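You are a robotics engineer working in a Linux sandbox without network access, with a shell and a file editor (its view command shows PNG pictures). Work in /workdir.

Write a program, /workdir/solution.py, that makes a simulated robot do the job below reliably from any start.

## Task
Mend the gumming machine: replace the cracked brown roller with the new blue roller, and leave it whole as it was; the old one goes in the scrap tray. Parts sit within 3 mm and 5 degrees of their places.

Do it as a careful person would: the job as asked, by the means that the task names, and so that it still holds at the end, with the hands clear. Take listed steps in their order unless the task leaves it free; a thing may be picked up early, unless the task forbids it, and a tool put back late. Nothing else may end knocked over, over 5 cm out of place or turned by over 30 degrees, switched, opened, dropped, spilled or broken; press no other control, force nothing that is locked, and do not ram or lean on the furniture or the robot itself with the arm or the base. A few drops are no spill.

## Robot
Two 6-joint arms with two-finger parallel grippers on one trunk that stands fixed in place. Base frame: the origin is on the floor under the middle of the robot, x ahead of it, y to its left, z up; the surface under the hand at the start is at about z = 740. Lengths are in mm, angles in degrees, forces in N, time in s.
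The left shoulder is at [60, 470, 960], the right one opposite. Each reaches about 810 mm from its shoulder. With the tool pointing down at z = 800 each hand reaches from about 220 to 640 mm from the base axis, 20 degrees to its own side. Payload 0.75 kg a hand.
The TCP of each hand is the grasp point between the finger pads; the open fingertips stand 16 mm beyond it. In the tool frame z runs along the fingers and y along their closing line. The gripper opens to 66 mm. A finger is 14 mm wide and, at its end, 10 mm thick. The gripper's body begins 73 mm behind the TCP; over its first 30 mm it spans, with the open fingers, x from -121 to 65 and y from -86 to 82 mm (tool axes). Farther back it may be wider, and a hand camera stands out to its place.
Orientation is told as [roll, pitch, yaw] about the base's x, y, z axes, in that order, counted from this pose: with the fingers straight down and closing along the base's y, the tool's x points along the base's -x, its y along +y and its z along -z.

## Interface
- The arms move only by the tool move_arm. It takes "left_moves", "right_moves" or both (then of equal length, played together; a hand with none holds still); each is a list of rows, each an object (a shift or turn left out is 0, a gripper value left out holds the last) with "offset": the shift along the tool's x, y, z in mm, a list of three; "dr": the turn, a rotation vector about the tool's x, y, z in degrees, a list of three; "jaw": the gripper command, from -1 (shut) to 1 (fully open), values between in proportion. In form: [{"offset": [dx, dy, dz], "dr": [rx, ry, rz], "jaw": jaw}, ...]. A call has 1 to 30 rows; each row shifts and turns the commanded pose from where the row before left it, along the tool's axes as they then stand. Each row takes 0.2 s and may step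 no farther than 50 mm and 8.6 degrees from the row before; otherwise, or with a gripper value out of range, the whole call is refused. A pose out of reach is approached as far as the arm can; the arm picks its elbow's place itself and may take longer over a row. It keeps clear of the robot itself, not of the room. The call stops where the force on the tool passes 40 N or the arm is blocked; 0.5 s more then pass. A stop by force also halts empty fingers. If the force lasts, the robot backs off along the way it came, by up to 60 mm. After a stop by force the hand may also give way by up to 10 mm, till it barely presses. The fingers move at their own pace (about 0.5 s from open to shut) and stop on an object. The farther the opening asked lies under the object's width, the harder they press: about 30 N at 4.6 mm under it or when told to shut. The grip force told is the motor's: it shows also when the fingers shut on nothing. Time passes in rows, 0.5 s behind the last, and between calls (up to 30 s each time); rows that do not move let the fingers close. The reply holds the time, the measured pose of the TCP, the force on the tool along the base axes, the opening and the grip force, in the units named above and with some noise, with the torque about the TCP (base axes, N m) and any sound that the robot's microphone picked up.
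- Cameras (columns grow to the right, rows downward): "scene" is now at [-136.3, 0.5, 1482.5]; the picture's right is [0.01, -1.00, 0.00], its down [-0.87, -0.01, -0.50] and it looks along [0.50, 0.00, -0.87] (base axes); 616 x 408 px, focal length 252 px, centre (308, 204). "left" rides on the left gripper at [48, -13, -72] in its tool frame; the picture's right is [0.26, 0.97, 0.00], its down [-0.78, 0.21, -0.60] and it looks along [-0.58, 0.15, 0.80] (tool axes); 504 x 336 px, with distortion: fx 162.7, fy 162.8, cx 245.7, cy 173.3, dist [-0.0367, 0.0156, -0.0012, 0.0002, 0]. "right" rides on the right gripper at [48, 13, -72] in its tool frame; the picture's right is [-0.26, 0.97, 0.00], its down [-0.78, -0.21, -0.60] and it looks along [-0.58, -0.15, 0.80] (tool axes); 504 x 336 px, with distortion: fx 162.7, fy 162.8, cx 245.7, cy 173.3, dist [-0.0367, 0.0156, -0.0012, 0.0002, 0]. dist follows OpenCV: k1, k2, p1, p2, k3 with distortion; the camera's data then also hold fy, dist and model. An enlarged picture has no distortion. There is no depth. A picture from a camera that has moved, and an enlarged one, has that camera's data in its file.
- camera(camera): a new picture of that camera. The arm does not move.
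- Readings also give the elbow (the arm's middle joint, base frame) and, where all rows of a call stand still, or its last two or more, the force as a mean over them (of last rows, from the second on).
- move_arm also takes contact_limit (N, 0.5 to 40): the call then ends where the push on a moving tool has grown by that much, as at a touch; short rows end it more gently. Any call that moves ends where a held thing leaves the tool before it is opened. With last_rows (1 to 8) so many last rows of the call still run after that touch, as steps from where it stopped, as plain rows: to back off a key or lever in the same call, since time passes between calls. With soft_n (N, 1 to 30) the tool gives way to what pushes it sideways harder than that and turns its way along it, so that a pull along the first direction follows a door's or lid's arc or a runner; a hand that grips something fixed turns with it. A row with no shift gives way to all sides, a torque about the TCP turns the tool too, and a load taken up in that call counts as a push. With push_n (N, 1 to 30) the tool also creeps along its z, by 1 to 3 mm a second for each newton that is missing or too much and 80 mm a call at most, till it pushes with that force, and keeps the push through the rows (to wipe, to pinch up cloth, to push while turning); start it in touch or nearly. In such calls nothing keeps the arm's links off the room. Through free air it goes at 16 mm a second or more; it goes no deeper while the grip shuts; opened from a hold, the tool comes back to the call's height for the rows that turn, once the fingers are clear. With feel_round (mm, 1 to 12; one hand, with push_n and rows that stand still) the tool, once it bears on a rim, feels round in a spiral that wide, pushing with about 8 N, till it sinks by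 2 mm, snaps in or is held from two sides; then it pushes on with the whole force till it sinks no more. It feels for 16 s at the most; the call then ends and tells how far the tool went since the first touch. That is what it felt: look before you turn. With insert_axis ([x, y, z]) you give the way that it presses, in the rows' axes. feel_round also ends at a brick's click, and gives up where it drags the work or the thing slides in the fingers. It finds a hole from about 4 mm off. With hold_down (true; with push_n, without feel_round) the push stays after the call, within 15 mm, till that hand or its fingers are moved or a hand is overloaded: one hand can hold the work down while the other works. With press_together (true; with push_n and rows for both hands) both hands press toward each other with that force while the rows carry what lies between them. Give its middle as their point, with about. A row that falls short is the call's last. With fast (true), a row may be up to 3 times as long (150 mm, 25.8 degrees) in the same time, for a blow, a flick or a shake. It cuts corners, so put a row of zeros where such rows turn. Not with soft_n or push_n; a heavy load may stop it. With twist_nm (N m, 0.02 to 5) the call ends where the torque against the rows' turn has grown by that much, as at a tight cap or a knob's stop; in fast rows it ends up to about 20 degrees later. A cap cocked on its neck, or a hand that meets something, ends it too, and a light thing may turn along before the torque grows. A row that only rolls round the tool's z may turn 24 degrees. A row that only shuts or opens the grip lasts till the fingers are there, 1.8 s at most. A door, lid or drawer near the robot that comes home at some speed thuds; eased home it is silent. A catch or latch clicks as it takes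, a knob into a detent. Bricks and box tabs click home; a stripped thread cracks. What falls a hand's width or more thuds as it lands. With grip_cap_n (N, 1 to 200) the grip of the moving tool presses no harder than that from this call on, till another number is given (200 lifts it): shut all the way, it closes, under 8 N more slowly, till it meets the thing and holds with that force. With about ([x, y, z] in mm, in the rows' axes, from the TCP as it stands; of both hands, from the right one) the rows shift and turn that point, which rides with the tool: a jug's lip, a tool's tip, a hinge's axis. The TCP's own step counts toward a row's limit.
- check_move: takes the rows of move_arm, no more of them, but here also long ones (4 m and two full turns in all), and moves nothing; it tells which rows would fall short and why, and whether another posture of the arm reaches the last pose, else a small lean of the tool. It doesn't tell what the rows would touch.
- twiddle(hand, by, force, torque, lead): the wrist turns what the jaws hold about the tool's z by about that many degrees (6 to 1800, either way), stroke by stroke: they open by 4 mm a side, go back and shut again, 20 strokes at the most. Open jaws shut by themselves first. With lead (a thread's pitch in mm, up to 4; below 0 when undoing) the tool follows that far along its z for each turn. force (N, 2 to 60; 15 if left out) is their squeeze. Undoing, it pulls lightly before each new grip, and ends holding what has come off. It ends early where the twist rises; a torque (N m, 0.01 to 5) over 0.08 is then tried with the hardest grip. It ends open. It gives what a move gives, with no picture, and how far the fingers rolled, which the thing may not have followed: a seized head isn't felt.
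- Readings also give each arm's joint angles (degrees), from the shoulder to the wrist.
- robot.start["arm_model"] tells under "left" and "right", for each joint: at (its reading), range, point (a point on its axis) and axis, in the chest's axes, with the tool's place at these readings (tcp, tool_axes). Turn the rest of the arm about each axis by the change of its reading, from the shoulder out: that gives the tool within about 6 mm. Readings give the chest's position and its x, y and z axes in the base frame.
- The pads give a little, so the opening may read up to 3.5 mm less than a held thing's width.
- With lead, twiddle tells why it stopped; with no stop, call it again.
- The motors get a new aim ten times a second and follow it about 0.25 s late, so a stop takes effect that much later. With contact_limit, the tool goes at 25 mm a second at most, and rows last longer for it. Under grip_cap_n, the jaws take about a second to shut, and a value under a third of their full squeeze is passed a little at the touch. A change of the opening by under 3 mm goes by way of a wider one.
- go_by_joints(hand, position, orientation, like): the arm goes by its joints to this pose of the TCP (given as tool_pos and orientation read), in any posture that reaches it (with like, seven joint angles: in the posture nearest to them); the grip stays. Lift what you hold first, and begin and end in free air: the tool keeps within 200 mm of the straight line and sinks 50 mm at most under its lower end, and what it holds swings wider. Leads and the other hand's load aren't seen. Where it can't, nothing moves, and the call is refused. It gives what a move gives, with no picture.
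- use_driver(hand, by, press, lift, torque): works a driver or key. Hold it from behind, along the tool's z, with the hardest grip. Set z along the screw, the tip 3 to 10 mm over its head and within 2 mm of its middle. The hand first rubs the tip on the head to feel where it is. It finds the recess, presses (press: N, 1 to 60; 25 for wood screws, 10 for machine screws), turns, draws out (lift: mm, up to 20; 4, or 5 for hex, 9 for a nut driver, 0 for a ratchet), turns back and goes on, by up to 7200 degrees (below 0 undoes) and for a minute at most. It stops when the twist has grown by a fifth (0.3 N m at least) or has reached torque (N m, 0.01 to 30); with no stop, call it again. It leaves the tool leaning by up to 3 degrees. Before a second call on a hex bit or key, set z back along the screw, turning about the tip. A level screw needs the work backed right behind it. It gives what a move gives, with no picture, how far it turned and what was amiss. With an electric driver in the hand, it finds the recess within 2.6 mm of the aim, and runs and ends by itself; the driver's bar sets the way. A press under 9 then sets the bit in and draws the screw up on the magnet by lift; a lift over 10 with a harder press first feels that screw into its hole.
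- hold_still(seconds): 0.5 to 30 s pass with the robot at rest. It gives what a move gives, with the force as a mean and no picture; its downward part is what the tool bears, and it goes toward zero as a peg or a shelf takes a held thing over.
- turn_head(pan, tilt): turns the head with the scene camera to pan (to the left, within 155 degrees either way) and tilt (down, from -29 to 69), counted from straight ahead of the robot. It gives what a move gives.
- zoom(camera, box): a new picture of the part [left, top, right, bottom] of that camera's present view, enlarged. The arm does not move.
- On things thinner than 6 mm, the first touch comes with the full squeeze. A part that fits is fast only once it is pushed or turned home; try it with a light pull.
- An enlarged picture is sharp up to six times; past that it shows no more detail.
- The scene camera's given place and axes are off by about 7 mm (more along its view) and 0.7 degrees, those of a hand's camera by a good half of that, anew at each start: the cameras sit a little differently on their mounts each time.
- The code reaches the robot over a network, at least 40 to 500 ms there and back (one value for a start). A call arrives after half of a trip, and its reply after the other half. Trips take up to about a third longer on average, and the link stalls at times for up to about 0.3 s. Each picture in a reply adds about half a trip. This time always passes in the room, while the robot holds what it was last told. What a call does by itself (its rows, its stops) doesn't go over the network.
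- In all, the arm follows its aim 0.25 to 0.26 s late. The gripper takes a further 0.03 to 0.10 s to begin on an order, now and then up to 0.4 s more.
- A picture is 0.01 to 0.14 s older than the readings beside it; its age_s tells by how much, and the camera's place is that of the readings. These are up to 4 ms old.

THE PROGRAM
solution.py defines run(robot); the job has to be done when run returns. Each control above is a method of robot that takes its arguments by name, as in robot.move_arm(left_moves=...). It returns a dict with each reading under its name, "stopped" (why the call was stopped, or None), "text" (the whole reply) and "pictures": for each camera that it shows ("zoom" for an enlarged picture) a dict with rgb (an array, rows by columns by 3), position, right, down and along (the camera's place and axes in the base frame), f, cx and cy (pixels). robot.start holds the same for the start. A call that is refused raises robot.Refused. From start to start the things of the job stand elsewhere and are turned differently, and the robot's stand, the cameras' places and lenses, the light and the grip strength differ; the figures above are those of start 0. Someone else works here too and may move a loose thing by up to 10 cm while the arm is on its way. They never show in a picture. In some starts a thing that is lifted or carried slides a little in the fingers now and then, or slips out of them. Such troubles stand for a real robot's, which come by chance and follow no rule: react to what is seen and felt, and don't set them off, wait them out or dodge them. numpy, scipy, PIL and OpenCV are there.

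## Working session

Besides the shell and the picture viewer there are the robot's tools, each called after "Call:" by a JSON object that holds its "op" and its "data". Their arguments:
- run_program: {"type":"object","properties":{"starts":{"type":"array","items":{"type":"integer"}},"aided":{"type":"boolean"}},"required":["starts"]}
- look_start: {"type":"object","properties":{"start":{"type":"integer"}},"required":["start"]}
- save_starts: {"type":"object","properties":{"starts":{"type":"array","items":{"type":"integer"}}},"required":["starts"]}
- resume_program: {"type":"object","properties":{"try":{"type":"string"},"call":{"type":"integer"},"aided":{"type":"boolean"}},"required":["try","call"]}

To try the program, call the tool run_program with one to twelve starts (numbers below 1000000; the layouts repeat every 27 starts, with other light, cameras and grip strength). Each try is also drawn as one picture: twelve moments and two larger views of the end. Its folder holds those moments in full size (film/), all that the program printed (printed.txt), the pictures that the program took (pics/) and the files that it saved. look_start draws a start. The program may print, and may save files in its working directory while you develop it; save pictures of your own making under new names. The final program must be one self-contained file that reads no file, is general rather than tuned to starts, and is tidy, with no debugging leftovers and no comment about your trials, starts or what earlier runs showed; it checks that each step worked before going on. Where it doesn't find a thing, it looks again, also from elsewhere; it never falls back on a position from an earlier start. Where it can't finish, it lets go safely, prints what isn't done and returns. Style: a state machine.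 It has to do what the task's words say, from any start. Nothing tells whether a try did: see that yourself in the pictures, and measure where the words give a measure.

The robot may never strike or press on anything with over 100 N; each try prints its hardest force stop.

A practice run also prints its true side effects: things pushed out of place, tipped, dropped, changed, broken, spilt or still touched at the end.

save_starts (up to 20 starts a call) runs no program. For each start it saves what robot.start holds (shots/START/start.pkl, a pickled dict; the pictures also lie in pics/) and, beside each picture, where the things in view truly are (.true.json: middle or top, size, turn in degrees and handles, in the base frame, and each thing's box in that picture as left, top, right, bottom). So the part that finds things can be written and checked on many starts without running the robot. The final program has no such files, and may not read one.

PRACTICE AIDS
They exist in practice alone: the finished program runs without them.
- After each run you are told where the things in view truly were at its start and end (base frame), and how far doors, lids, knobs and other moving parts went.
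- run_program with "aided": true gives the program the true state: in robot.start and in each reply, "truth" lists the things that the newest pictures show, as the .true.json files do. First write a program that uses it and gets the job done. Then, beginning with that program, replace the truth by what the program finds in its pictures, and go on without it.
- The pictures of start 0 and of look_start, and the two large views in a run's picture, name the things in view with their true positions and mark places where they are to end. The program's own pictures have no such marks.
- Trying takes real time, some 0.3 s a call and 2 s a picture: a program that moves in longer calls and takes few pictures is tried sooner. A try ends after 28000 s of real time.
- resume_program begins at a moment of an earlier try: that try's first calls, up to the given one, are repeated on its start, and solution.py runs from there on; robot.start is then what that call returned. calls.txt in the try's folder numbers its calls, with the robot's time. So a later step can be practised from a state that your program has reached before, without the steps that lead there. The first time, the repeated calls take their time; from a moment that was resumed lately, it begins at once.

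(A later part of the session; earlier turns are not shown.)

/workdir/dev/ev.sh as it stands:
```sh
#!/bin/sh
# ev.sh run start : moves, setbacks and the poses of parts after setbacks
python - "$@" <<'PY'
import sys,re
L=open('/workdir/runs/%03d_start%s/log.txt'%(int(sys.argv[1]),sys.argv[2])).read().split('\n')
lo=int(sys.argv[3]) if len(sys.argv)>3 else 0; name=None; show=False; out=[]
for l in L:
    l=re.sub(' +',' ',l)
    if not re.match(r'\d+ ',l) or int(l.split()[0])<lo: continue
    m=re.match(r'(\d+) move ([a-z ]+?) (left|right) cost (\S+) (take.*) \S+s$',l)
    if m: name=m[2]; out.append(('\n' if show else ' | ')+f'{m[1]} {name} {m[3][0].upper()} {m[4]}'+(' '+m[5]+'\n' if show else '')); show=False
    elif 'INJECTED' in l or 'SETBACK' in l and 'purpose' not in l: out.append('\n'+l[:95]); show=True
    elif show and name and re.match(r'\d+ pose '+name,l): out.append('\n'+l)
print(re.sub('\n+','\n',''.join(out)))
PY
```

Call:
{"op": "run_program", "data": {"starts": [98,109,110,111,112,113,114,115,116,117,118,125], "aided": true}}

```text
start 98: the program ran to its end; ended at 800 s after 535 calls; force stops 0; side effects: none; picture: runs/025_start98/film.png
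truly, at the start (base frame, mm): new blue roller middle [452.0, 314.0, 767.0], turned 175.0 degrees; steel roller middle [402.0, -5.0, 819.0], turned -90.0 degrees; gum pipe middle [402.0, -5.0, 853.0], turned -90.0 degrees; keeper cap middle [402.0, 100.0, 874.0], turned -90.0 degrees; keeper cap middle [402.0, -110.0, 874.0], turned -90.0 degrees; cracked brown roller middle [402.0, -5.0, 786.0], turned -90.0 degrees; scrap top [413.0, -282.0, 744.0], turned -90.0 degrees; roller rest middle [421.0, 308.0, 750.0], turned -96.0 degrees; scrap tray middle [413.0, -282.0, 757.0], turned -90.0 degrees; leaflet middle [710.0, 47.0, 873.0], turned -81.0 degrees
truly, at the end (base frame, mm): new blue roller middle [403.0, -6.0, 786.0], turned 90.0 degrees; steel roller middle [403.0, -4.0, 818.0], turned -90.0 degrees; gum pipe middle [402.0, -6.0, 853.0], turned -90.0 degrees; keeper cap middle [402.0, 100.0, 874.0], turned -91.0 degrees; keeper cap middle [402.0, -110.0, 874.0], turned -90.0 degrees; cracked brown roller middle [412.0, -277.0, 762.0], turned 180.0 degrees; scrap top [414.0, -282.0, 744.0], turned -90.0 degrees; test plate middle [327.0, -483.0, 749.0], turned -90.0 degrees; head clamp bar middle [452.0, -483.0, 746.0], turned -90.0 degrees; roller rest middle [421.0, 309.0, 750.0], turned -96.0 degrees; scrap tray middle [414.0, -282.0, 757.0], turned -90.0 degrees; tail clamp bar middle [507.0, -505.0, 747.0], turned -90.0 degrees
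The machine is whole again with the blue roller in it, and the brown one is in the scrap tray.
calls 535 cpu 197

start 109: the program ran to its end; ended at 840 s after 543 calls; force stops 0; side effects: none; picture: runs/025_start109/film.png
truly, at the start (base frame, mm): new blue roller middle [370.0, 186.0, 759.0], turned -96.0 degrees; steel roller middle [452.0, 45.0, 819.0], turned -90.0 degrees; gum pipe middle [452.0, 45.0, 853.0], turned -90.0 degrees; keeper cap middle [452.0, 150.0, 874.0], turned -90.0 degrees; keeper cap middle [452.0, -60.0, 874.0], turned -90.0 degrees; cracked brown roller middle [452.0, 45.0, 786.0], turned -90.0 degrees; scrap top [462.0, -211.0, 744.0], turned -102.0 degrees; scrap tray middle [462.0, -211.0, 757.0], turned -102.0 degrees; roller rest middle [468.0, 353.0, 750.0], turned -96.0 degrees; test plate middle [377.0, -433.0, 749.0], turned -90.0 degrees
truly, at the end (base frame, mm): new blue roller middle [452.0, 45.0, 786.0], turned -90.0 degrees; steel roller middle [452.0, 44.0, 818.0], turned -90.0 degrees; gum pipe middle [452.0, 44.0, 853.0], turned -90.0 degrees; keeper cap middle [452.0, 150.0, 874.0], turned -90.0 degrees; keeper cap middle [452.0, -60.0, 874.0], turned -90.0 degrees; cracked brown roller middle [462.0, -198.0, 762.0], turned 168.0 degrees; scrap top [462.0, -211.0, 744.0], turned -102.0 degrees; test plate middle [377.0, -433.0, 749.0], turned -90.0 degrees; roller rest middle [467.0, 353.0, 750.0], turned -96.0 degrees; head clamp bar middle [502.0, -433.0, 746.0], turned -90.0 degrees
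The machine is whole again with the blue roller in it, and the brown one is in the scrap tray.
calls 543 cpu 193

start 110: the program ran to its end; ended at 833 s after 557 calls; force stops 0; side effects: none; picture: runs/025_start110/film.png
truly, at the start (base frame, mm): new blue roller middle [388.0, 254.0, 770.0], turned -106.0 degrees; steel roller middle [452.0, -55.0, 819.0], turned -90.0 degrees; gum pipe middle [452.0, -55.0, 853.0], turned -90.0 degrees; keeper cap middle [452.0, 50.0, 874.0], turned -90.0 degrees; keeper cap middle [452.0, -160.0, 874.0], turned -90.0 degrees; cracked brown roller middle [452.0, -55.0, 786.0], turned -90.0 degrees; scrap top [426.0, -293.0, 744.0], turned -91.0 degrees; roller rest middle [460.0, 232.0, 750.0], turned -106.0 degrees; scrap tray middle [426.0, -293.0, 757.0], turned -91.0 degrees; leaflet middle [747.0, 53.0, 873.0], turned -86.0 degrees
truly, at the end (base frame, mm): new blue roller middle [452.0, -56.0, 786.0], turned -90.0 degrees; steel roller middle [452.0, -56.0, 818.0], turned -90.0 degrees; gum pipe middle [452.0, -54.0, 853.0], turned -90.0 degrees; keeper cap middle [452.0, 50.0, 875.0], turned -90.0 degrees; keeper cap middle [452.0, -160.0, 874.0], turned -89.0 degrees; cracked brown roller middle [423.0, -299.0, 762.0], turned 179.0 degrees; scrap top [426.0, -293.0, 744.0], turned -91.0 degrees; test plate middle [377.0, -533.0, 749.0], turned -90.0 degrees; scrap tray middle [426.0, -293.0, 757.0], turned -91.0 degrees; head clamp bar middle [502.0, -533.0, 746.0], turned -90.0 degrees; tail clamp bar middle [557.0, -555.0, 747.0], turned -90.0 degrees
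The machine is whole again with the blue roller in it, and the brown one is in the scrap tray.
calls 557 cpu 202

start 111: the program ran to its end; ended at 930 s after 556 calls; force stops 0; side effects: none; picture: runs/025_start111/film.png
truly, at the start (base frame, mm): new blue roller middle [400.0, 179.0, 767.0], turned 27.0 degrees; steel roller middle [452.0, -105.0, 819.0], turned -90.0 degrees; gum pipe middle [452.0, -105.0, 853.0], turned -90.0 degrees; keeper cap middle [452.0, 0.0, 874.0], turned -90.0 degrees; keeper cap middle [452.0, -210.0, 874.0], turned -90.0 degrees; cracked brown roller middle [452.0, -105.0, 786.0], turned -90.0 degrees; scrap top [442.0, -386.0, 744.0], turned -92.0 degrees; roller rest middle [463.0, 178.0, 750.0], turned -79.0 degrees; scrap tray middle [442.0, -386.0, 757.0], turned -92.0 degrees
truly, at the end (base frame, mm): new blue roller middle [452.0, -104.0, 786.0], turned 90.0 degrees; steel roller middle [452.0, -104.0, 818.0], turned -90.0 degrees; gum pipe middle [452.0, -105.0, 853.0], turned -90.0 degrees; keeper cap middle [452.0, 0.0, 874.0], turned -91.0 degrees; keeper cap middle [452.0, -210.0, 874.0], turned -90.0 degrees; cracked brown roller middle [439.0, -392.0, 762.0], turned 178.0 degrees; scrap top [443.0, -386.0, 744.0], turned -92.0 degrees; test plate middle [377.0, -583.0, 749.0], turned -90.0 degrees; scrap tray middle [443.0, -386.0, 757.0], turned -92.0 degrees; head clamp bar middle [502.0, -583.0, 746.0], turned -90.0 degrees
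The machine is whole again with the blue roller in it, and the brown one is in the scrap tray.
calls 556 cpu 199

start 112: the program ran to its end; ended at 955 s after 568 calls; force stops 0; side effects: none; picture: runs/025_start112/film.png
truly, at the start (base frame, mm): new blue roller middle [360.0, 60.0, 758.0], turned 78.0 degrees; steel roller middle [452.0, -55.0, 819.0], turned -90.0 degrees; gum pipe middle [452.0, -55.0, 853.0], turned -90.0 degrees; keeper cap middle [452.0, 50.0, 874.0], turned -90.0 degrees; keeper cap middle [452.0, -160.0, 874.0], turned -90.0 degrees; cracked brown roller middle [452.0, -55.0, 786.0], turned -90.0 degrees; scrap top [552.0, -324.0, 744.0], turned -89.0 degrees; roller rest middle [423.0, 267.0, 750.0], turned -75.0 degrees; leaflet middle [741.0, 43.0, 873.0], turned -80.0 degrees
truly, at the end (base frame, mm): new blue roller middle [452.0, -54.0, 786.0], turned -90.0 degrees; steel roller middle [452.0, -56.0, 818.0], turned -90.0 degrees; gum pipe middle [452.0, -55.0, 853.0], turned -90.0 degrees; keeper cap middle [452.0, 50.0, 874.0], turned -90.0 degrees; keeper cap middle [452.0, -160.0, 874.0], turned -90.0 degrees; cracked brown roller middle [550.0, -329.0, 762.0], turned -179.0 degrees; scrap top [552.0, -324.0, 744.0], turned -89.0 degrees; test plate middle [377.0, -533.0, 749.0], turned -90.0 degrees; head clamp bar middle [502.0, -533.0, 746.0], turned -90.0 degrees; roller rest middle [421.0, 267.0, 750.0], turned -75.0 degrees
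The machine is whole again with the blue roller in it, and the brown one is in the scrap tray.
calls 568 cpu 190

start 113: the program ran to its end; ended at 841 s after 554 calls; force stops 0; side effects: none; picture: runs/025_start113/film.png
truly, at the start (base frame, mm): new blue roller middle [327.0, 170.0, 766.0], turned 96.0 degrees; steel roller middle [452.0, -55.0, 819.0], turned -90.0 degrees; gum pipe middle [452.0, -55.0, 853.0], turned -90.0 degrees; keeper cap middle [452.0, 50.0, 874.0], turned -90.0 degrees; keeper cap middle [452.0, -160.0, 874.0], turned -90.0 degrees; cracked brown roller middle [452.0, -55.0, 786.0], turned -90.0 degrees; scrap top [507.0, -305.0, 744.0], turned -89.0 degrees; scrap tray middle [507.0, -305.0, 757.0], turned -89.0 degrees; roller rest middle [399.0, 278.0, 750.0], turned -91.0 degrees; test plate middle [377.0, -533.0, 749.0], turned -90.0 degrees; head clamp bar middle [502.0, -533.0, 746.0], turned -90.0 degrees
truly, at the end (base frame, mm): new blue roller middle [452.0, -55.0, 786.0], turned -90.0 degrees; steel roller middle [453.0, -54.0, 818.0], turned 90.0 degrees; gum pipe middle [452.0, -55.0, 853.0], turned -90.0 degrees; keeper cap middle [504.0, 130.0, 752.0], turned -121.0 degrees; keeper cap middle [453.0, -415.0, 752.0], turned -91.0 degrees; cracked brown roller middle [502.0, -311.0, 762.0], turned -180.0 degrees; scrap top [507.0, -305.0, 744.0], turned -89.0 degrees; test plate middle [377.0, -533.0, 749.0], turned -90.0 degrees; roller rest middle [399.0, 278.0, 750.0], turned -91.0 degrees; head clamp bar middle [502.0, -533.0, 746.0], turned -90.0 degrees; scrap tray middle [507.0, -305.0, 757.0], turned -89.0 degrees
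reach: the left cap isn't where it was
choose: no way is free to go on with the left cap
choose: no way is free to go on with the left cap
choose: no way is free to go on with the left cap
choose: no way is free to go on with the left cap
choose: no way is free to go on with the left cap
choose: no way is free to go on with the left cap
choose: no way is free to go on with the left cap
choose: no way is free to go on with the left cap
choose: no way is free to go on with the left cap
choose: no way is free to go on with the left cap
choose: no way is free to go on with the left cap
choose: no way is free to go on with the left cap
choose: no way is free to go on with the left cap
choose: no way is free to go on with the left cap
choose: no way is free to go on with the left cap
choose: no way is free to go on with the left cap
choose: no way is free to go on with the left cap
choose: no way is free to go on with the left cap
choose: no way is free to go on with the left cap
Not done: the left cap, the right cap
calls 554 cpu 262

start 114: the program ran to its end; ended at 964 s after 577 calls; force stops 0; side effects: none; picture: runs/025_start114/film.png
truly, at the start (base frame, mm): new blue roller middle [363.0, 107.0, 758.0], turned -107.0 degrees; steel roller middle [452.0, -5.0, 819.0], turned -90.0 degrees; gum pipe middle [452.0, -5.0, 853.0], turned -90.0 degrees; keeper cap middle [452.0, 100.0, 874.0], turned -90.0 degrees; keeper cap middle [452.0, -110.0, 874.0], turned -90.0 degrees; cracked brown roller middle [452.0, -5.0, 786.0], turned -90.0 degrees; scrap top [446.0, -234.0, 744.0], turned -96.0 degrees; roller rest middle [423.0, 299.0, 750.0], turned -83.0 degrees; scrap tray middle [446.0, -234.0, 757.0], turned -96.0 degrees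; test plate middle [377.0, -483.0, 749.0], turned -90.0 degrees
truly, at the end (base frame, mm): new blue roller middle [452.0, -5.0, 786.0], turned 90.0 degrees; steel roller middle [452.0, -6.0, 818.0], turned -90.0 degrees; gum pipe middle [452.0, -6.0, 853.0], turned -90.0 degrees; keeper cap middle [452.0, 100.0, 874.0], turned -90.0 degrees; keeper cap middle [452.0, -110.0, 874.0], turned -90.0 degrees; cracked brown roller middle [443.0, -232.0, 762.0], turned 174.0 degrees; scrap top [447.0, -233.0, 744.0], turned -96.0 degrees; test plate middle [377.0, -483.0, 749.0], turned -90.0 degrees; roller rest middle [422.0, 298.0, 750.0], turned -83.0 degrees; head clamp bar middle [502.0, -483.0, 746.0], turned -90.0 degrees; tail clamp bar middle [557.0, -505.0, 747.0], turned -90.0 degrees; scrap tray middle [447.0, -233.0, 757.0], turned -96.0 degrees
The machine is whole again with the blue roller in it, and the brown one is in the scrap tray.
calls 577 cpu 180

start 115: the program ran to its end; ended at 3940 s after 2729 calls; force stops 2, the hardest at 40 N; side effects: none; picture: runs/025_start115/film.png
truly, at the start (base frame, mm): new blue roller middle [328.0, 79.0, 758.0], turned -72.0 degrees; steel roller middle [452.0, -55.0, 819.0], turned -90.0 degrees; gum pipe middle [452.0, -55.0, 853.0], turned -90.0 degrees; keeper cap middle [452.0, 50.0, 874.0], turned -90.0 degrees; keeper cap middle [452.0, -160.0, 874.0], turned -90.0 degrees; cracked brown roller middle [452.0, -55.0, 786.0], turned -90.0 degrees; scrap top [475.0, -286.0, 744.0], turned -83.0 degrees; scrap tray middle [475.0, -286.0, 757.0], turned -83.0 degrees; roller rest middle [465.0, 181.0, 750.0], turned -97.0 degrees
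truly, at the end (base frame, mm): new blue roller middle [452.0, -56.0, 786.0], turned -90.0 degrees; steel roller middle [452.0, -55.0, 818.0], turned -90.0 degrees; gum pipe middle [452.0, -54.0, 853.0], turned -90.0 degrees; keeper cap middle [452.0, 50.0, 874.0], turned -89.0 degrees; keeper cap middle [335.0, -57.0, 752.0], turned -90.0 degrees; cracked brown roller middle [455.0, -274.0, 762.0], turned -175.0 degrees; scrap top [467.0, -284.0, 744.0], turned -84.0 degrees; test plate middle [377.0, -533.0, 749.0], turned -90.0 degrees; head clamp bar middle [502.0, -533.0, 746.0], turned -90.0 degrees; scrap tray middle [467.0, -284.0, 757.0], turned -84.0 degrees
grasp: the right cap isn't between the fingers
grasp: the right cap isn't between the fingers
recover: stopped in row 2 (right hand): the held thing left the tool; the commanded pose is now the measured one
grasp: the right cap isn't between the fingers
grasp: stopped in row 1 (right hand): the force on the tool passed its limit at 40 N (the readings are from after the stop); the commanded pose is now the measured one
grasp: stopped in row 1 (right hand): the force on the tool passed its limit at 40 N (the readings are from after the stop); the commanded pose is now the measured one
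insert: the right cap doesn't go in
insert: the right cap doesn't go in
insert: the right cap doesn't go in
insert: the right cap doesn't go in
insert: the right cap doesn't go in
insert: the right cap doesn't go in
insert: the right cap doesn't go in
insert: the right cap doesn't go in
insert: the right cap doesn't go in
insert: the right cap doesn't go in
insert: the right cap doesn't go in
insert: the right cap doesn't go in
insert: the right cap doesn't go in
insert: the right cap doesn't go in
Not done: the right cap
calls 2729 cpu 804

start 116: the program ran to its end; ended at 912 s after 524 calls; force stops 0; side effects: none; picture: runs/025_start116/film.png
truly, at the start (base frame, mm): new blue roller middle [351.0, 90.0, 758.0], turned 107.0 degrees; steel roller middle [452.0, 45.0, 819.0], turned -90.0 degrees; gum pipe middle [452.0, 45.0, 853.0], turned -90.0 degrees; keeper cap middle [452.0, 150.0, 874.0], turned -90.0 degrees; keeper cap middle [452.0, -60.0, 874.0], turned -90.0 degrees; cracked brown roller middle [452.0, 45.0, 786.0], turned -90.0 degrees; scrap top [416.0, -223.0, 744.0], turned -92.0 degrees; scrap tray middle [416.0, -223.0, 757.0], turned -92.0 degrees; roller rest middle [437.0, 374.0, 750.0], turned -80.0 degrees; test plate middle [377.0, -433.0, 749.0], turned -90.0 degrees
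truly, at the end (base frame, mm): new blue roller middle [453.0, 45.0, 786.0], turned 90.0 degrees; steel roller middle [452.0, 45.0, 818.0], turned -90.0 degrees; gum pipe middle [452.0, 45.0, 853.0], turned -90.0 degrees; keeper cap middle [452.0, 150.0, 874.0], turned -90.0 degrees; keeper cap middle [452.0, -60.0, 874.0], turned -90.0 degrees; cracked brown roller middle [421.0, -233.0, 762.0], turned -2.0 degrees; scrap top [417.0, -223.0, 744.0], turned -92.0 degrees; test plate middle [377.0, -433.0, 749.0], turned -90.0 degrees; roller rest middle [438.0, 372.0, 750.0], turned -80.0 degrees; head clamp bar middle [502.0, -433.0, 746.0], turned -90.0 degrees; scrap tray middle [417.0, -223.0, 757.0], turned -92.0 degrees
The machine is whole again with the blue roller in it, and the brown one is in the scrap tray.
calls 524 cpu 184

start 117: the program ran to its end; ended at 817 s after 546 calls; force stops 0; side effects: none; picture: runs/025_start117/film.png
truly, at the start (base frame, mm): new blue roller middle [425.0, 198.0, 767.0], turned -18.0 degrees; steel roller middle [452.0, -55.0, 819.0], turned -90.0 degrees; gum pipe middle [452.0, -55.0, 853.0], turned -90.0 degrees; keeper cap middle [452.0, 50.0, 874.0], turned -90.0 degrees; keeper cap middle [452.0, -160.0, 874.0], turned -90.0 degrees; cracked brown roller middle [452.0, -55.0, 786.0], turned -90.0 degrees; scrap top [517.0, -299.0, 744.0], turned -107.0 degrees; scrap tray middle [517.0, -299.0, 757.0], turned -107.0 degrees; roller rest middle [446.0, 228.0, 750.0], turned -108.0 degrees; test plate middle [377.0, -533.0, 749.0], turned -90.0 degrees; head clamp bar middle [502.0, -533.0, 746.0], turned -90.0 degrees
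truly, at the end (base frame, mm): new blue roller middle [452.0, -54.0, 786.0], turned -90.0 degrees; steel roller middle [452.0, -54.0, 818.0], turned -90.0 degrees; gum pipe middle [452.0, -54.0, 853.0], turned -90.0 degrees; keeper cap middle [452.0, 50.0, 874.0], turned -90.0 degrees; keeper cap middle [452.0, -160.0, 874.0], turned -90.0 degrees; cracked brown roller middle [519.0, -289.0, 762.0], turned 163.0 degrees; scrap top [518.0, -299.0, 744.0], turned -107.0 degrees; test plate middle [378.0, -533.0, 749.0], turned -90.0 degrees; head clamp bar middle [502.0, -533.0, 746.0], turned -90.0 degrees; roller rest middle [445.0, 227.0, 750.0], turned -108.0 degrees
lay: something is in the way of the pipe
The machine is whole again with the blue roller in it, and the brown one is in the scrap tray.
calls 546 cpu 204

start 118: the program ran to its end; ended at 782 s after 521 calls; force stops 0; side effects: none; picture: runs/025_start118/film.png
truly, at the start (base frame, mm): new blue roller middle [397.0, 302.0, 767.0], turned -15.0 degrees; steel roller middle [452.0, -5.0, 819.0], turned -90.0 degrees; gum pipe middle [452.0, -5.0, 853.0], turned -90.0 degrees; keeper cap middle [452.0, 100.0, 874.0], turned -90.0 degrees; keeper cap middle [452.0, -110.0, 874.0], turned -90.0 degrees; cracked brown roller middle [452.0, -5.0, 786.0], turned -90.0 degrees; scrap top [492.0, -292.0, 744.0], turned -87.0 degrees; roller rest middle [433.0, 293.0, 750.0], turned -112.0 degrees; leaflet middle [695.0, 55.0, 873.0], turned -92.0 degrees; scrap tray middle [492.0, -292.0, 757.0], turned -87.0 degrees
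truly, at the end (base frame, mm): new blue roller middle [451.0, -4.0, 786.0], turned -90.0 degrees; steel roller middle [452.0, -5.0, 818.0], turned -90.0 degrees; gum pipe middle [452.0, -5.0, 853.0], turned -90.0 degrees; keeper cap middle [452.0, 100.0, 874.0], turned -90.0 degrees; keeper cap middle [452.0, -110.0, 874.0], turned -90.0 degrees; cracked brown roller middle [490.0, -290.0, 762.0], turned -177.0 degrees; scrap top [492.0, -292.0, 744.0], turned -87.0 degrees; test plate middle [377.0, -483.0, 749.0], turned -90.0 degrees; head clamp bar middle [502.0, -483.0, 746.0], turned -90.0 degrees; roller rest middle [433.0, 293.0, 750.0], turned -112.0 degrees; scrap tray middle [492.0, -292.0, 757.0], turned -87.0 degrees
The machine is whole again with the blue roller in it, and the brown one is in the scrap tray.
calls 521 cpu 196

start 125: the program ran to its end; ended at 844 s after 591 calls; force stops 0; side effects: none; picture: runs/025_start125/film.png
truly, at the start (base frame, mm): new blue roller middle [452.0, 314.0, 767.0], turned 175.0 degrees; steel roller middle [402.0, -5.0, 819.0], turned -90.0 degrees; gum pipe middle [402.0, -5.0, 853.0], turned -90.0 degrees; keeper cap middle [402.0, 100.0, 874.0], turned -90.0 degrees; keeper cap middle [402.0, -110.0, 874.0], turned -90.0 degrees; cracked brown roller middle [402.0, -5.0, 786.0], turned -90.0 degrees; scrap top [413.0, -282.0, 744.0], turned -90.0 degrees; scrap tray middle [413.0, -282.0, 757.0], turned -90.0 degrees; roller rest middle [421.0, 308.0, 750.0], turned -96.0 degrees; test plate middle [327.0, -483.0, 749.0], turned -90.0 degrees
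truly, at the end (base frame, mm): new blue roller middle [402.0, -4.0, 786.0], turned 90.0 degrees; steel roller middle [402.0, -4.0, 819.0], turned -90.0 degrees; gum pipe middle [402.0, -4.0, 853.0], turned -90.0 degrees; keeper cap middle [402.0, 100.0, 874.0], turned -90.0 degrees; keeper cap middle [402.0, -110.0, 874.0], turned -90.0 degrees; cracked brown roller middle [409.0, -269.0, 762.0], turned 180.0 degrees; scrap top [413.0, -282.0, 744.0], turned -90.0 degrees; test plate middle [327.0, -483.0, 749.0], turned -90.0 degrees; head clamp bar middle [452.0, -483.0, 746.0], turned -90.0 degrees; roller rest middle [421.0, 308.0, 750.0], turned -96.0 degrees; scrap tray middle [413.0, -282.0, 757.0], turned -90.0 degrees; tail clamp bar middle [507.0, -505.0, 747.0], turned -90.0 degrees
The machine is whole again with the blue roller in it, and the brown one is in the scrap tray.
calls 591 cpu 211
```

```bash
cd /workdir/dev; ./ev.sh 25 113 | head -12 | cut -c1-400; echo; grep -n "SETBACK" ../runs/025_start113/log.txt | head -2; echo; ./ev.sh 25 115 | head -60 | cut -c1-330
```

```text
 | 18 left cap L 1.6 | 60 right cap R 1.6 | 98 pipe R 4.0 | 136 steel roller L 13.2 | 171 steel roller L 21.3 | 194 brown roller R 1.6 | 254 blue roller L 7.2 | 318 steel roller R 2.4 | 384 pipe R 1.7 | 461 left cap L 0.4
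471 SETBACK the left cap isn't where it was
479 pose left cap [ 51.3 184.5 12. ] -29.8 err[-0.7 -0.5 -0. 0.8]
479 SETBACK no way is free to go on with the left cap
483 pose left cap [ 51.2 184.4 12. ] -29.7 err[-0.8 -0.6 -0. 0.8]
483 SETBACK no way is free to go on with the left cap
487 pose left cap [ 51.1 184.4 12. ] -29.8 err[-0.9 -0.6 -0. 0.8]
487 SETBACK no way is free to go on with the left cap
491 pose left cap [ 51. 184.4 12. ] -29.8 err[-1. -0.6 -0. 0.8]
491 SETBACK no way is free to go on with the left cap
495 pose left cap [ 51. 184.4 12. ] -29.7 err[-1. -0.6 -0. 0.8]
495 SETBACK no way is free to go on with the left cap

589:471 SETBACK the left cap isn't where it was
648:479 SETBACK no way is free to go on with the left cap

 | 18 left cap L 3.4 | 55 right cap R 1.4
146 SETBACK the right cap isn't between the fingers
152 pose right cap [ 0. -105. 134.] -0.3 err[0. 0. 0. 0.]
152 right cap R 1.4 take [ 0. -103.1 152.2 89.7 -0. 8. ] put [ -10. -343.1 30.2 90. -0. 8. ]
244 SETBACK the right cap isn't between the fingers
246 SETBACK stopped in row 2 (right hand): the held thing left the tool; the commanded pose is 
252 pose right cap [ 0. -105. 134.] -0.3 err[0. 0. 0. 0.]
252 right cap R 1.4 take [ 0. -103.1 152.2 89.7 -0. 8. ] put [ -10. -343.1 30.2 90. -0. 8. ]
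290 SETBACK the right cap isn't between the fingers
296 pose right cap [ 0. -105. 134.] -0.3 err[0. 0. 0. 0.]
296 right cap R 1.4 take [ 0. -103.1 152.2 89.7 -0. 8. ] put [ -10. -343.1 30.2 90. -0. 8. ]
 | 338 pipe R 6.1 | 448 steel roller R 19.5 | 500 brown roller R 1.7 | 563 blue roller L 6.8 | 637 steel roller R 4.3 | 645 steel roller R 8.8
659 SETBACK stopped in row 1 (right hand): the force on the tool passed its limit at 40 N (the 
666 pose steel roller [-167.4 -238.7 13.6] 179.7 err[-0.4 0.3 -1.4 -0. ]
666 steel roller R 6.0 take [-167.4 -251.5 19.7 -90.3 -0. -15.1] put [ 0. 12.7 85.3 89.7 -0. 16. ]
683 SETBACK stopped in row 1 (right hand): the force on the tool passed its limit at 40 N (the 
690 pose steel roller [-165.9 -239.7 13.4] -180.0 err[ 0.1 -0.7 -1.6 0.3]
690 steel roller R 6.1 take [-165.8 -252.4 19.6 -90. 0.1 -15.3] put [ 0. 12.7 85.3 89.7 -0. 16. ]
 | 757 pipe R 1.8 | 801 left cap L 0.9 | 848 right cap R 0.0
967 SETBACK the right cap doesn't go in
975 pose right cap [-117.9 -279.8 179.7] -1.0 err[ 0.1 -0.8 -0.3 0.3] tilt 2/4
975 right cap R 1.2 take [-118.7 -278.5 196.4 89.1 2.9 11. ] put [-120.2 1.7 28.7 90.1 0.5 9.6]
 | 993 right cap R 0.0
1073 SETBACK the right cap doesn't go in
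1082 pose right cap [-118.1 -282. 181.8] -0.3 err[ 0.9 -1. 0.8 -0.1] tilt 1/2
1082 right cap R 1.2 take [-118.6 -281. 196.2 89.9 2. 9. ] put [-120.2 1. 26.4 90.2 0.7 9. ]
 | 1101 right cap R 0.0
1204 SETBACK the right cap doesn't go in
1212 pose right cap [-119.6 -280.9 178.2] -0.4 err[-0.6 -0.9 -0.8 -0.2] tilt 1/3
1212 right cap R 1.2 take [-120.3 -280.1 195. 89.5 2. 10.2] put [-120.2 1.1 28.8 89.9 0.3 9.5]
 | 1233 right cap R 0.0
1326 SETBACK the right cap doesn't go in
1334 pose right cap [-119.2 -279.6 177.9] -0.4 err[ 1.8 -0.6 -1.1 0.8] tilt 0/2
1334 right cap R 1.2 take [-119.5 -278. 195.5 89.5 0.8 9.6] put [-120.2 1.7 29.6 89.9 0.3 9.2]
 | 1355 right cap R 0.0
1451 SETBACK the right cap doesn't go in
1459 pose right cap [-118.3 -282.9 180. ] -0.1 err[ 0.7 -1.9 -2. 0.1] tilt 1/2
1459 right cap R 1.2 take [-118.5 -280.9 196.4 90. 0.3 10.4] put [-120.2 2.3 28.3 90.2 0.4 9.3]
 | 1478 right cap R 0.0
1584 SETBACK the right cap doesn't go in
1592 pose right cap [-119.3 -282.5 177.9] -0.6 err[ 0.7 -1.5 -1.1 0.6] tilt 2/3
1592 right cap R 1.2 take [-120. -280.1 195.7 89.9 2.3 11. ] put [-120.1 2.7 29.8 90.6 0.3 10. ]
 | 1612 right cap R 0.0
1723 SETBACK the right cap doesn't go in
1732 pose right cap [-117.2 -282.7 179.5] -0.0 err[ 1.8 -1.7 -1.5 0.2] tilt 2/4
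1732 right cap R 1.2 take [-118.1 -281.6 196.3 89.7 2.6 10.2] put [-120.1 1.5 28.8 89.8 0.1 8.7]
 | 1754 right cap R 0.0
1879 SETBACK the right cap doesn't go in
1887 pose right cap [-120.3 -284.7 174.1] -1.5 err[ 1.7 -0.7 -1.9 -0.2] tilt 2/4
1887 right cap R 1.2 take [-121.4 -281. 192.3 89.2 3.4 11. ] put [-120.3 4. 30.1 90.8 0.4 10. ]
 | 1906 right cap R 0.0
2021 SETBACK the right cap doesn't go in
2029 pose right cap [-119.4 -281.9 179.8] -0.1 err[ 1.6 -1.9 -1.2 0.2] tilt 0/1
2029 right cap R 1.2 take [-119.7 -279.6 197.6 90. 0.6 9.4] put [-120.2 2.5 29.8 90.1 0.1 9. ]
 | 2048 right cap R 0.0
2146 SETBACK the right cap doesn't go in
2154 pose right cap [-120.5 -279.5 179.3] 0.3 err[ 1.5 -1.5 -1.7 0.5] tilt 1/2
2154 right cap R 1.1 take [-121. -278. 195.7 90.2 1.2 9.7] put [-120.2 1.8 28.4 89.9 0.1 8.4]
 | 2172 right cap R 0.0
2287 SETBACK the right cap doesn't go in
```

```bash
cd /workdir/dev; cat p8_plan.py; cat fs.py
```

```text
# ---------------------------------------------------------------- choosing hands, grips and places

CRUISE = BENCH + 190        # the tool's height when it goes across
MARGINS = (2, 4, 8, 12, 16)
LOOKING_WIDTH = 50          # the least opening at which a hand's camera sees enough between the fingers
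FINGER_END = grid((-7, 8), [0], [15.7])

# The hand takes the part, turned by `taken`, with the tool at `grip` on it, and brings it to `place`.
# Its fingers come and go at `opening`.
Move = namedtuple('Move', 'cost name hand grip taken place opening')


def cruising(tools):
    return shifted(tools, Z * np.maximum(CRUISE - tools[..., 2, 3:], 0))


def backed_off(tool, distance):
    """A pose so far from a grip on the way by which the open fingers come and go."""
    return shifted(tool, unit(Z - tool[:3, 1] * tool[2, 1]) * distance)


def grip_on(lean, slide, dip):
    """The tool's pose on a part: closing along the part's x, leaning along its y,
    the fingertips so far past its middle."""
    R = turn(X * lean) @ turn(Z * 90) @ POINTING_DOWN
    return pose((0, slide - (R @ (3, 0, 8))[1], -dip - (FINGER_END @ R[2]).min()), R)


def grips_for(name, tight):
    """The grips on a part, their costs, and the turns that leave the part the same."""
    part, leans = PARTS[name], (-16, -8, 0, 8, 16, 23, 30, 37, 44)
    flips = [pose(R=turn(Z * flip)) for flip in (0, 180)]
    on_edge = (-64, 64) if tight and part.kind == 'pipe' else ()
    rolls = [pose(R=turn(Y * roll)) @ flip for roll in (0, -12, 12, -24, 24, *on_edge) for flip in flips]
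    if part.kind == 'cap':
        steep = (-38, 52) if tight else ()
        ways = [(pose(Z * 4), 0, 0), (pose(Z * 4), -4, 2), (pose(Z * 4), 4, 2),
                (pose(Z * 4, turn(Z * 90)), 0, 3), (pose(R=turn(Y * 90)), 0, 3)]
        grips = [(way @ pose(R=turn(X * quarter)) @ flip @ grip_on(lean, slide, 2.5), cost + 8 * (lean in steep))
                 for way, slide, cost in ways[:None if tight else 1]
                 for quarter in (0, 90, 180, 270) for lean in (-46, -34, -25, *leans, *steep) for flip in flips]
    else:
        slides = (0, 12, 25, 40, 55, 70)[:4 + tight * (2 if part.kind == 'pipe' else 1)]
        dips = ((6.5, 4) if part.kind == 'pipe' else (16, 11, 5))[:None if tight else -1]
        grips = [(grip_on(lean, slide, dip), (slide / 30) ** 2 * (part.weight + 0.5) + 0.25 * (dips[0] - dip))
                 for lean in leans for slide in np.unique(np.outer(BOTH, slides)) for dip in dips]
    if part.kind == 'pipe':
        grips = [(roll @ grip, cost) for grip, cost in grips for roll in rolls]
    return *map(np.array, zip(*grips)), np.array(rolls if part.kind == 'roller' else [np.eye(4)])


def gripper_points(hand, name, opening):
    """Points on the fingertips, on the rest of the fingers and on the gripper's body,
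    as it opens and shuts on a part."""
    def fingers(z, x0, x1, inner, outer, count):
        ys = np.linspace(PARTS[name].width / 2 + inner, opening / 2 + outer, count)
        return grid((x0, x1), np.outer(BOTH, ys).ravel(), [z])
    tips = np.vstack([fingers(15.7, -7, 8, 0, 4, 2), fingers(2, -7, 11, 0, 10, 3)])
    shanks = np.vstack([fingers(-14, -13, 14, 3, 15, 3), fingers(-34, -17, 18, 6, 26, 4),
                        fingers(-54, -22, 22, 9, 39, 5)])
    body = np.vstack([grid((-28, -9, 9, 28), np.linspace(-86, 86, 11), [-73]), grid((-28, 28), (-86, 0, 86), [-102]),
                      grid(np.linspace(-121, -45, 6), (-24, -8, 8, 24), [-80]), grid([-121], (-24, 24), [-135]),
                      grid((42, 66), hand.sign * 13 + np.array([-11, 11]), (-68, -90)),
                      grid((-35, 35), (-35, 35), (-150, -220))])
    return tips, shanks, body


class Planner:
    """Finds ways to move one part among the other things, which are mapped as heights over the bench.
    It leaves room for the moves booked for other parts, and can reckon without one of the things, or with the
    part lying elsewhere. Where room is tight, it opens the fingers less, comes nearer to things and makes do with
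    worse grips."""

    def __init__(self, world, name, booked, without=None, tight=False, start=None):
        self.world, self.name, self.hands = world, name, list(world.hands.values())
        self.opening = PARTS[name].width + (9 if tight else 20)
        self.clearances = (1.5, 1.5, 3.5) if tight else (3.5, 3.5, 6)
        self.others, self.earlier = [move for other, move in booked.items() if move and other != name], booked.get(name)
        things = [(other, T) for other, T in world.poses.items()
                  if other not in (name, without) and not world.covers(other, name)]
        self.heights = np.maximum(world.clutter, height_map(things + [(move.name, move.place) for move in self.others]))
        self.widened = np.stack([cv2.dilate(self.heights, disc(margin)) for margin in MARGINS], -1)
        self.grips, grip_costs, self.turns = grips_for(name, tight)
        holder = world.holder()
        if holder and holder.held == name and start is None:
            self.grips, grip_costs = np.vstack([self.grips, [inv(holder.grip)]]), np.r_[grip_costs, 1000]
            self.taking = np.full((2, len(self.turns), len(self.grips)), np.inf)
            self.taking[self.hands.index(holder), 0, -1] = 0
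        else:
            start = world.poses[name] if start is None else start
            self.taking = np.array([self.costs(hand, start[None])[0] for hand in self.hands]) + grip_costs
        goal = world.goal(name)
        self.finishing = np.array([self.costs(hand, goal[None])[0].min(0) for hand in self.hands]) + grip_costs
        if kind_of(name) == 'cap':      # The fingertips must stay clear of the post, on which its block comes to lie.
            self.finishing[:, [apply(grip, FINGER_END)[:, 2].min() < -1.5 for grip in self.grips]] = np.inf

    def crowding(self, hand, tools):
        """For each pose: how near the gripper comes to other things (inf if too near).
        Fingertips may graze the bench."""
        cost, groups = np.zeros(len(tools)), gripper_points(hand, self.name, self.opening)
        for points, raised, least, ample in zip(groups, (4, 0, 0), self.clearances, (10, 12, 16)):
            alive = np.isfinite(cost)
            placed = points @ tools[alive, :3, :3].transpose(0, 2, 1) + tools[alive, None, :3, 3] + Z * raised
            room = np.minimum(placed[..., 2:] - BENCH - self.widened[cell_of(placed)], MARGINS).max(2).min(1)
            cost[alive] += np.where(room < least, np.inf, 5 * ramp(room, ample, least) ** 2)
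        return cost

    def costs(self, hand, poses, wanted=True):
        """The cost of each pose of the part, turn of it and wanted grip on it."""
        tools = poses[:, None, None] @ self.turns[:, None] @ self.grips
        tried = wanted & (tools[..., 2, 2] < -0.6) & (np.linalg.norm(hand.wrist(tools), axis=-1) < 620)
        costs, tools = np.full(tried.shape, np.inf), tools[tried]
        lean, roll = np.degrees(np.arcsin(np.clip(tools[:, 2, :2].T, -1, 1)))
        strain = np.maximum(hand.strain(tools), 0.5 * hand.strain(cruising(tools)))
        cost = 0.02 * np.abs(lean + 8) + 0.07 * np.abs(roll) + strain
        cost[np.isfinite(cost)] += self.crowding(hand, tools[np.isfinite(cost)])
        costs[tried] = cost
        return costs

    def cheapest(self, places, onward=False, wanted=True):
        """The best move with a wanted grip to one of the places, or None. They are given with their costs, the
        cheapest first. With onward, the place must allow for a second move to the part's goal."""
        first, second = np.where(wanted, self.taking.min(1), np.inf), self.finishing
        best, least = Move(np.inf, *[None] * 6), first.min() + (0.5 * second.min() if onward else 0)
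        for at in range(0, len(places), 16):
            costs, poses = map(np.array, zip(*places[at:at + 16]))
            if costs[0] + least + 0.8 >= best.cost:
                break
            there = np.array([self.costs(hand, poses, np.isfinite(first[h]) | np.isfinite(second[h]))
                              for h, hand in enumerate(self.hands)])
            if onward:
                costs = costs + 0.5 * (there + second[:, None, None]).min((0, 2, 3))
            total = there + first[:, None, None] + costs[:, None, None]
            h, place, turned, grip = np.unravel_index(np.argmin(total), total.shape)
            if total.min() < best.cost:
                taken = self.turns[np.argmin(self.taking[h, :, grip])]
                best = Move(total.min(), self.name, self.hands[h], self.grips[grip], taken,
                            poses[place] @ self.turns[turned], self.opening)
        return best if best.hand else None

    def headroom(self):
        """For each cell: how high a thing may stand there without being in the way of the booked moves."""
        headroom = np.full(self.heights.shape, 1000, np.float32)
        for move in self.others:
            for T in (self.world.poses[move.name] @ move.taken, move.place):
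                points = apply(T @ move.grip, np.vstack(gripper_points(move.hand, move.name, move.opening)))
                np.minimum.at(headroom, cell_of(points), points[:, 2] - BENCH - 10)
        return cv2.erode(headroom, disc(8))

    def spots(self):
        """Places to lay the part down for a while, each with its cost, the cheapest first."""
        part, world, headroom = PARTS[self.name], self.world, self.headroom()
        half = SHAPES[self.name].corners.max(0)
        outline = grid((-half[0], half[0]), np.linspace(-half[1], half[1], 3 + int(half[1] // 10)), [0])
        inland = CELL * ndimage.distance_transform_edt(world.bench)
        free = (self.heights == 0) & (headroom > 2 * part.foot)
        space = np.minimum(CELL * ndimage.distance_transform_edt(free), 0.6 * inland)
        middles = apply(world.poses['machine'], grid(np.arange(-210, 40, 10), np.arange(-360, 361, 15), [part.foot]))
        for costs in (self.taking, self.finishing):
            reaches = [np.linalg.norm(middles - hand.shoulder, axis=1)
                       for hand, cost in zip(self.hands, costs) if np.isfinite(cost).any()]
            middles = middles[np.min(reaches + [np.full(len(middles), np.inf)], 0) < 740]
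        spots = []
        for yaw in np.arange(-90, 90, 30 if part.kind == 'cap' else 10):
            margins = space[cell_of(middles[:, None] + outline @ turn(Z * yaw).T)].min(1)
            costs = 5 * ramp(margins, 28, 6) ** 2 + 0.01 * abs(yaw)
            costs += 0.004 * np.abs(middles[:, 1] - world.poses['machine'][1, 3])
            costs += 2 * ramp(inland[cell_of(middles)], 130, 40)
            spots += [(cost + 6 * (part.kind == 'roller'), *middle, yaw)
                      for cost, middle in zip(costs[margins > 6], middles[margins > 6])]
        spots.sort()
        kept = set((np.linspace(0, 1, 240) ** 2 * len(spots)).astype(int))
        booked = (*self.earlier.place[:2, 3], yaw_of(self.earlier.place)) if self.earlier else (0, 0, 0)
        spots = [(cost, flat(x, y, z, yaw)) for i, (cost, x, y, z, yaw) in enumerate(spots)
                 if i in kept or np.hypot(x - booked[0], y - booked[1]) < 20 and abs(wrap(yaw - booked[2], 180)) < 1]
        if part.kind == 'cap':
            spots += [(cost + 10, T @ pose(R=turn(X * tilt))) for cost, T in spots[::2] for tilt in (90, -90, 180)]
        if part.kind == 'pipe' and abs(world.poses[self.name][2, 0]) > 0.7:
            spots += [(cost + 10, T @ pose(Z * 7, turn(Y * side * 40))) for cost, T in spots[::4] for side in BOTH]
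        if part.kind == 'roller' and 'rest' in world.poses:
            for x in NOTCHES:
                T = world.poses['rest'] @ pose((x, 0, 3 + 1.5 * part.foot))
                under = cell_of(apply(T, outline))
                if self.widened[under][:, 2].max() < 23 and headroom[under].min() > 3 + 2.5 * part.foot:
                    spots.append((0.0, T))
        return sorted(spots, key=lambda spot: spot[0])

    def straight(self):
        return self.cheapest([(0.0, self.world.goal(self.name))], False, np.isfinite(self.finishing))

    def aside(self):
        return self.cheapest(self.spots(), True)


def attempt(world, name, to_goal, booked, without=None, tight=False, start=None):
    planner = Planner(world, name, booked, without, tight, start)
    return to_goal and planner.straight() or planner.aside()


def detour(world, name):
    """A move after which a part lies so that two more can bring it to its goal, or None."""
    planner, alike = Planner(world, name, {}, None, True), defaultdict(list)
    for cost, T in planner.spots():
        alike[tuple(T[:3, :3].round(1).flat)].append((cost, T))
    moves = sorted(filter(None, map(planner.cheapest, alike.values())), key=lambda move: move.cost)
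    return next((move for move in moves if attempt(world, name, True, {}, None, True, move.place)), None)


def share_out(world, name, booked):
    """Books a move for each part that has one to come; the part named is to be laid aside. If the bookings so far
    leave one without room, the rods get first choice in every order, and the best outcome is kept."""
    task = world.next_part()
    aside = [part for part in PARTS if part == name or world.covers(part, task)]
    parts = [part for part in PARTS if part in aside or not world.done(part)]

    def book(order, booked):
        booked = {part: move for part, move in booked.items() if part in parts}
        for part in order:
            booked[part] = attempt(world, part, part not in aside, booked)
        return booked

    def total(booked):
        return sum(move.cost ** 1.5 if move else 500 for move in booked.values())

    options = [book(parts, booked)] if booked else []
    if not options or not all(options[0].values()):
        first = book([part for part in parts if part == 'brown roller'], {})
        rods = [part for part in parts if part not in first and kind_of(part) != 'cap']
        options.append(book(parts, min((book(order, first) for order in itertools.permutations(rods)), key=total)))
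    return min(options, key=total)


def plan(world, name, to_goal, booked):
    """The next move to get a part to its goal, or else out of the way, or None. The moves to come are kept in `booked`.
    A neighbour that leaves no room is moved first."""
    move = to_goal and Planner(world, name, {}).straight()
    if not move:
        shared = share_out(world, name, booked)
        booked.clear()
        booked.update(shared)
        move = booked[name]
    neighbours = [part for part in world.loose()
                  if part in PARTS and part != name and not world.done(part) and not world.holder()]
    for tight in (False, True):
        move = move or attempt(world, name, to_goal, {}, None, tight)
        for other in neighbours:
            wanted = not move and attempt(world, name, to_goal, {}, other, tight)
            move = move or wanted and attempt(world, other, False, {name: wanted}, None, tight)
    move = move or detour(world, name)
    if move:
        booked.pop(move.name, None)
    return move
import sys,glob,cv2,numpy as np
from util import tile
run,start,cols,scale=int(sys.argv[1]),sys.argv[2],int(sys.argv[3]),float(sys.argv[4])
d=f'/workdir/runs/{run:03d}_start{start}'; ims=[]
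for a in sys.argv[5:]:
    if a[0]=='p': fs=glob.glob(f'{d}/pics/{int(a[1:]):03d}_*.png')
    elif '-' in a: fs=[f'{d}/fit{i:03d}.jpg' for i in range(int(a.split('-')[0]),int(a.split('-')[1])+1)]
    else: fs=[f'{d}/fit{int(a):03d}.jpg']
    for f in fs:
        im=cv2.imread(f)
        if im is None: continue
        im=cv2.resize(im[...,::-1],(int(504*scale),int(334*scale)),interpolation=cv2.INTER_AREA if scale<1 else cv2.INTER_CUBIC)
        cv2.putText(im,f.split('/')[-1][:6],(4,im.shape[0]-5),0,.45,(0,255,255),1); ims.append(im)
tile(ims,cols)
```

```bash
cd /workdir/dev; awk '$1>=461 && $1<=479' ../runs/025_start113/log.txt | grep -v "fit.*cap sc 0.[0-4]" | cut -c1-200 | head -50; ls ../runs/025_start113/pics | awk -F_ '$1>=470 && $1<=480' | grep png | head -20
```

```text
461   fit [162] tray sc 0.74 tra0.76/61 x [0. 0. 0.] err[-0.7 -1.6 -0.4] 0.3s
461   fit [163] rest sc 0.75 res0.76/152 x [0. 0. 0.] err[  0.3  -0.2 -10.    0.3] 0.6s
461   fit [164] left cap sc 0.64 lef0.73/14 x [-0. -0.  0.] err[-1.  -0.4  0.  -0.4] 0.2s
461   fit [165] right cap sc 0.68 rig0.78/13 x [-0. -0. -0.] err[-1.7 -1.5  0.  -0.2] 0.2s
461   pose brown roller [  49.1 -256.9   22. ] -89.2 err[-0.9 -0.9 -0.   0.4]
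461   pose blue roller [ 0.  0. 46.] -179.5 err[0. 0. 0. 0.]
461   pose steel roller [ 0.  1. 79.] 0.5 err[-1. -0.  1.  0.]
461   pose pipe [  0.    0.6 113. ] 0.5 err[0.  0.6 0.  0. ]
461   pose tray [  54.3 -251.6   -0. ] -88.9 err[-0.7 -1.6 -0.4]
461   pose rest [-52.7 332.8  -0. ] -0.2 err[  0.3  -0.2 -10.    0.3]
461   pose left cap [-29.  195.6  12. ] -29.9 err[-1.  -0.4  0.  -0.4]
461   pose right cap [  -0.7 -361.5   12. ] -0.7 err[-1.7 -1.5  0.  -0.2]
461 CHOOSE 
461  move left cap left cost 0.4 take [ -29.3  195.    30.8 -119.9   -8.   -13.8] put [  0.  104.3 152.8 -89.5  -0.  -16. ] 0.1s
461 REACH ('left cap', 'left')
463   fit [166] machine sc 0.63 mac0.67/169 ste0.39/10 blu0.39/5 pip0.62/23 bra0.45/6 x [-0.3  0.4  0.3  0.4  0.3  0. ]  0.9s
465     nudge [-31.3 195.   98. ] miss [-2.  -0.  -2.9  0.1  0.  -0.2] lift 0.0 op 58.3
466     nudge [-29.  193.2 103.3] miss [ 0.3 -1.8  2.4  0.  -0.1 -0.2] lift 0.0 op 58.3
467   fit [167] left cap sc 0.62 pip0.52/26 lef0.86/42 blu0.44/3 ste0.40/4 mac0.59/130 bra0.50/8 x [-0.1 -0.4 -0.1 -0.2 -0.2  0.1  0.6  0.6 -0.1 -0.4] err[-0.3  0.2 -0.1 -0.7] 1.2s
469     nudge [-30.8 193.5  59.7] miss [-2.1 -2.1 -0.9 -0.   0.1 -0.4] lift 0.0 op 58.3
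470     nudge [-30.  193.7  59.5] miss [-1.3 -1.9 -1.1 -0.1  0.  -0.1] lift 0.0 op 58.3
471 SETBACK the left cap isn't where it was
471 RECOVER ('left cap', 'left')
475 SURVEY 
478   fit [172] tray sc 0.74 tra0.76/61 x [0. 0. 0.] err[-0.6 -1.6 -0.4] 0.3s
478   fit [173] rest sc 0.75 res0.76/152 x [-0.  0.  0.] err[  0.2  -0.2 -10.    0.3] 0.5s
479   fit [174] left cap sc 0.89 lef0.93/48 x [-0.1  0.7  0.2] err[-0.7 -0.5 -0.   0.8] 0.3s
479   fit [177] left cap sc 0.64 lef0.66/64 x [6.6 2.3 0.6] err[ 6.   1.1 -0.   1.2] tilt 180/0 0.3s
479   fit [196] left cap sc 0.89 lef0.93/48 x [-0.1  0.7  0.2] err[-0.7 -0.5 -0.   0.7] 0.2s
479   fit [199] left cap sc 0.64 lef0.66/64 x [6.6 2.3 0.6] err[ 6.   1.1 -0.   1.2] tilt 180/0 0.3s
479   fit [218] right cap sc 0.69 rig0.79/13 x [-0. -0. -0.] err[-1.7 -1.6  0.  -0.2] 0.3s
479   pose brown roller [  49.1 -256.9   22. ] -89.2 err[-0.9 -0.9 -0.   0.4]
479   pose blue roller [-0.  -0.2 46. ] -179.5 err[-0.  -0.2  0.   0. ]
479   pose steel roller [ 0.  1. 79.] 0.5 err[-1. -0.  1.  0.]
479   pose pipe [  0.    0.6 113. ] 0.5 err[0.  0.6 0.  0. ]
479   pose tray [  54.4 -251.6   -0. ] -88.9 err[-0.6 -1.6 -0.4]
479   pose rest [-52.8 332.8  -0. ] -0.2 err[  0.2  -0.2 -10.    0.3]
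479   pose left cap [ 51.3 184.5  12. ] -29.8 err[-0.7 -0.5 -0.   0.8]
479   pose right cap [  -0.7 -361.6   12. ] -0.7 err[-1.7 -1.6  0.  -0.2]
479 CHOOSE 
479 SETBACK no way is free to go on with the left cap
479 RECOVER 
475_zoom.png
476_zoom.png
479_zoom.png
480_zoom.png
```

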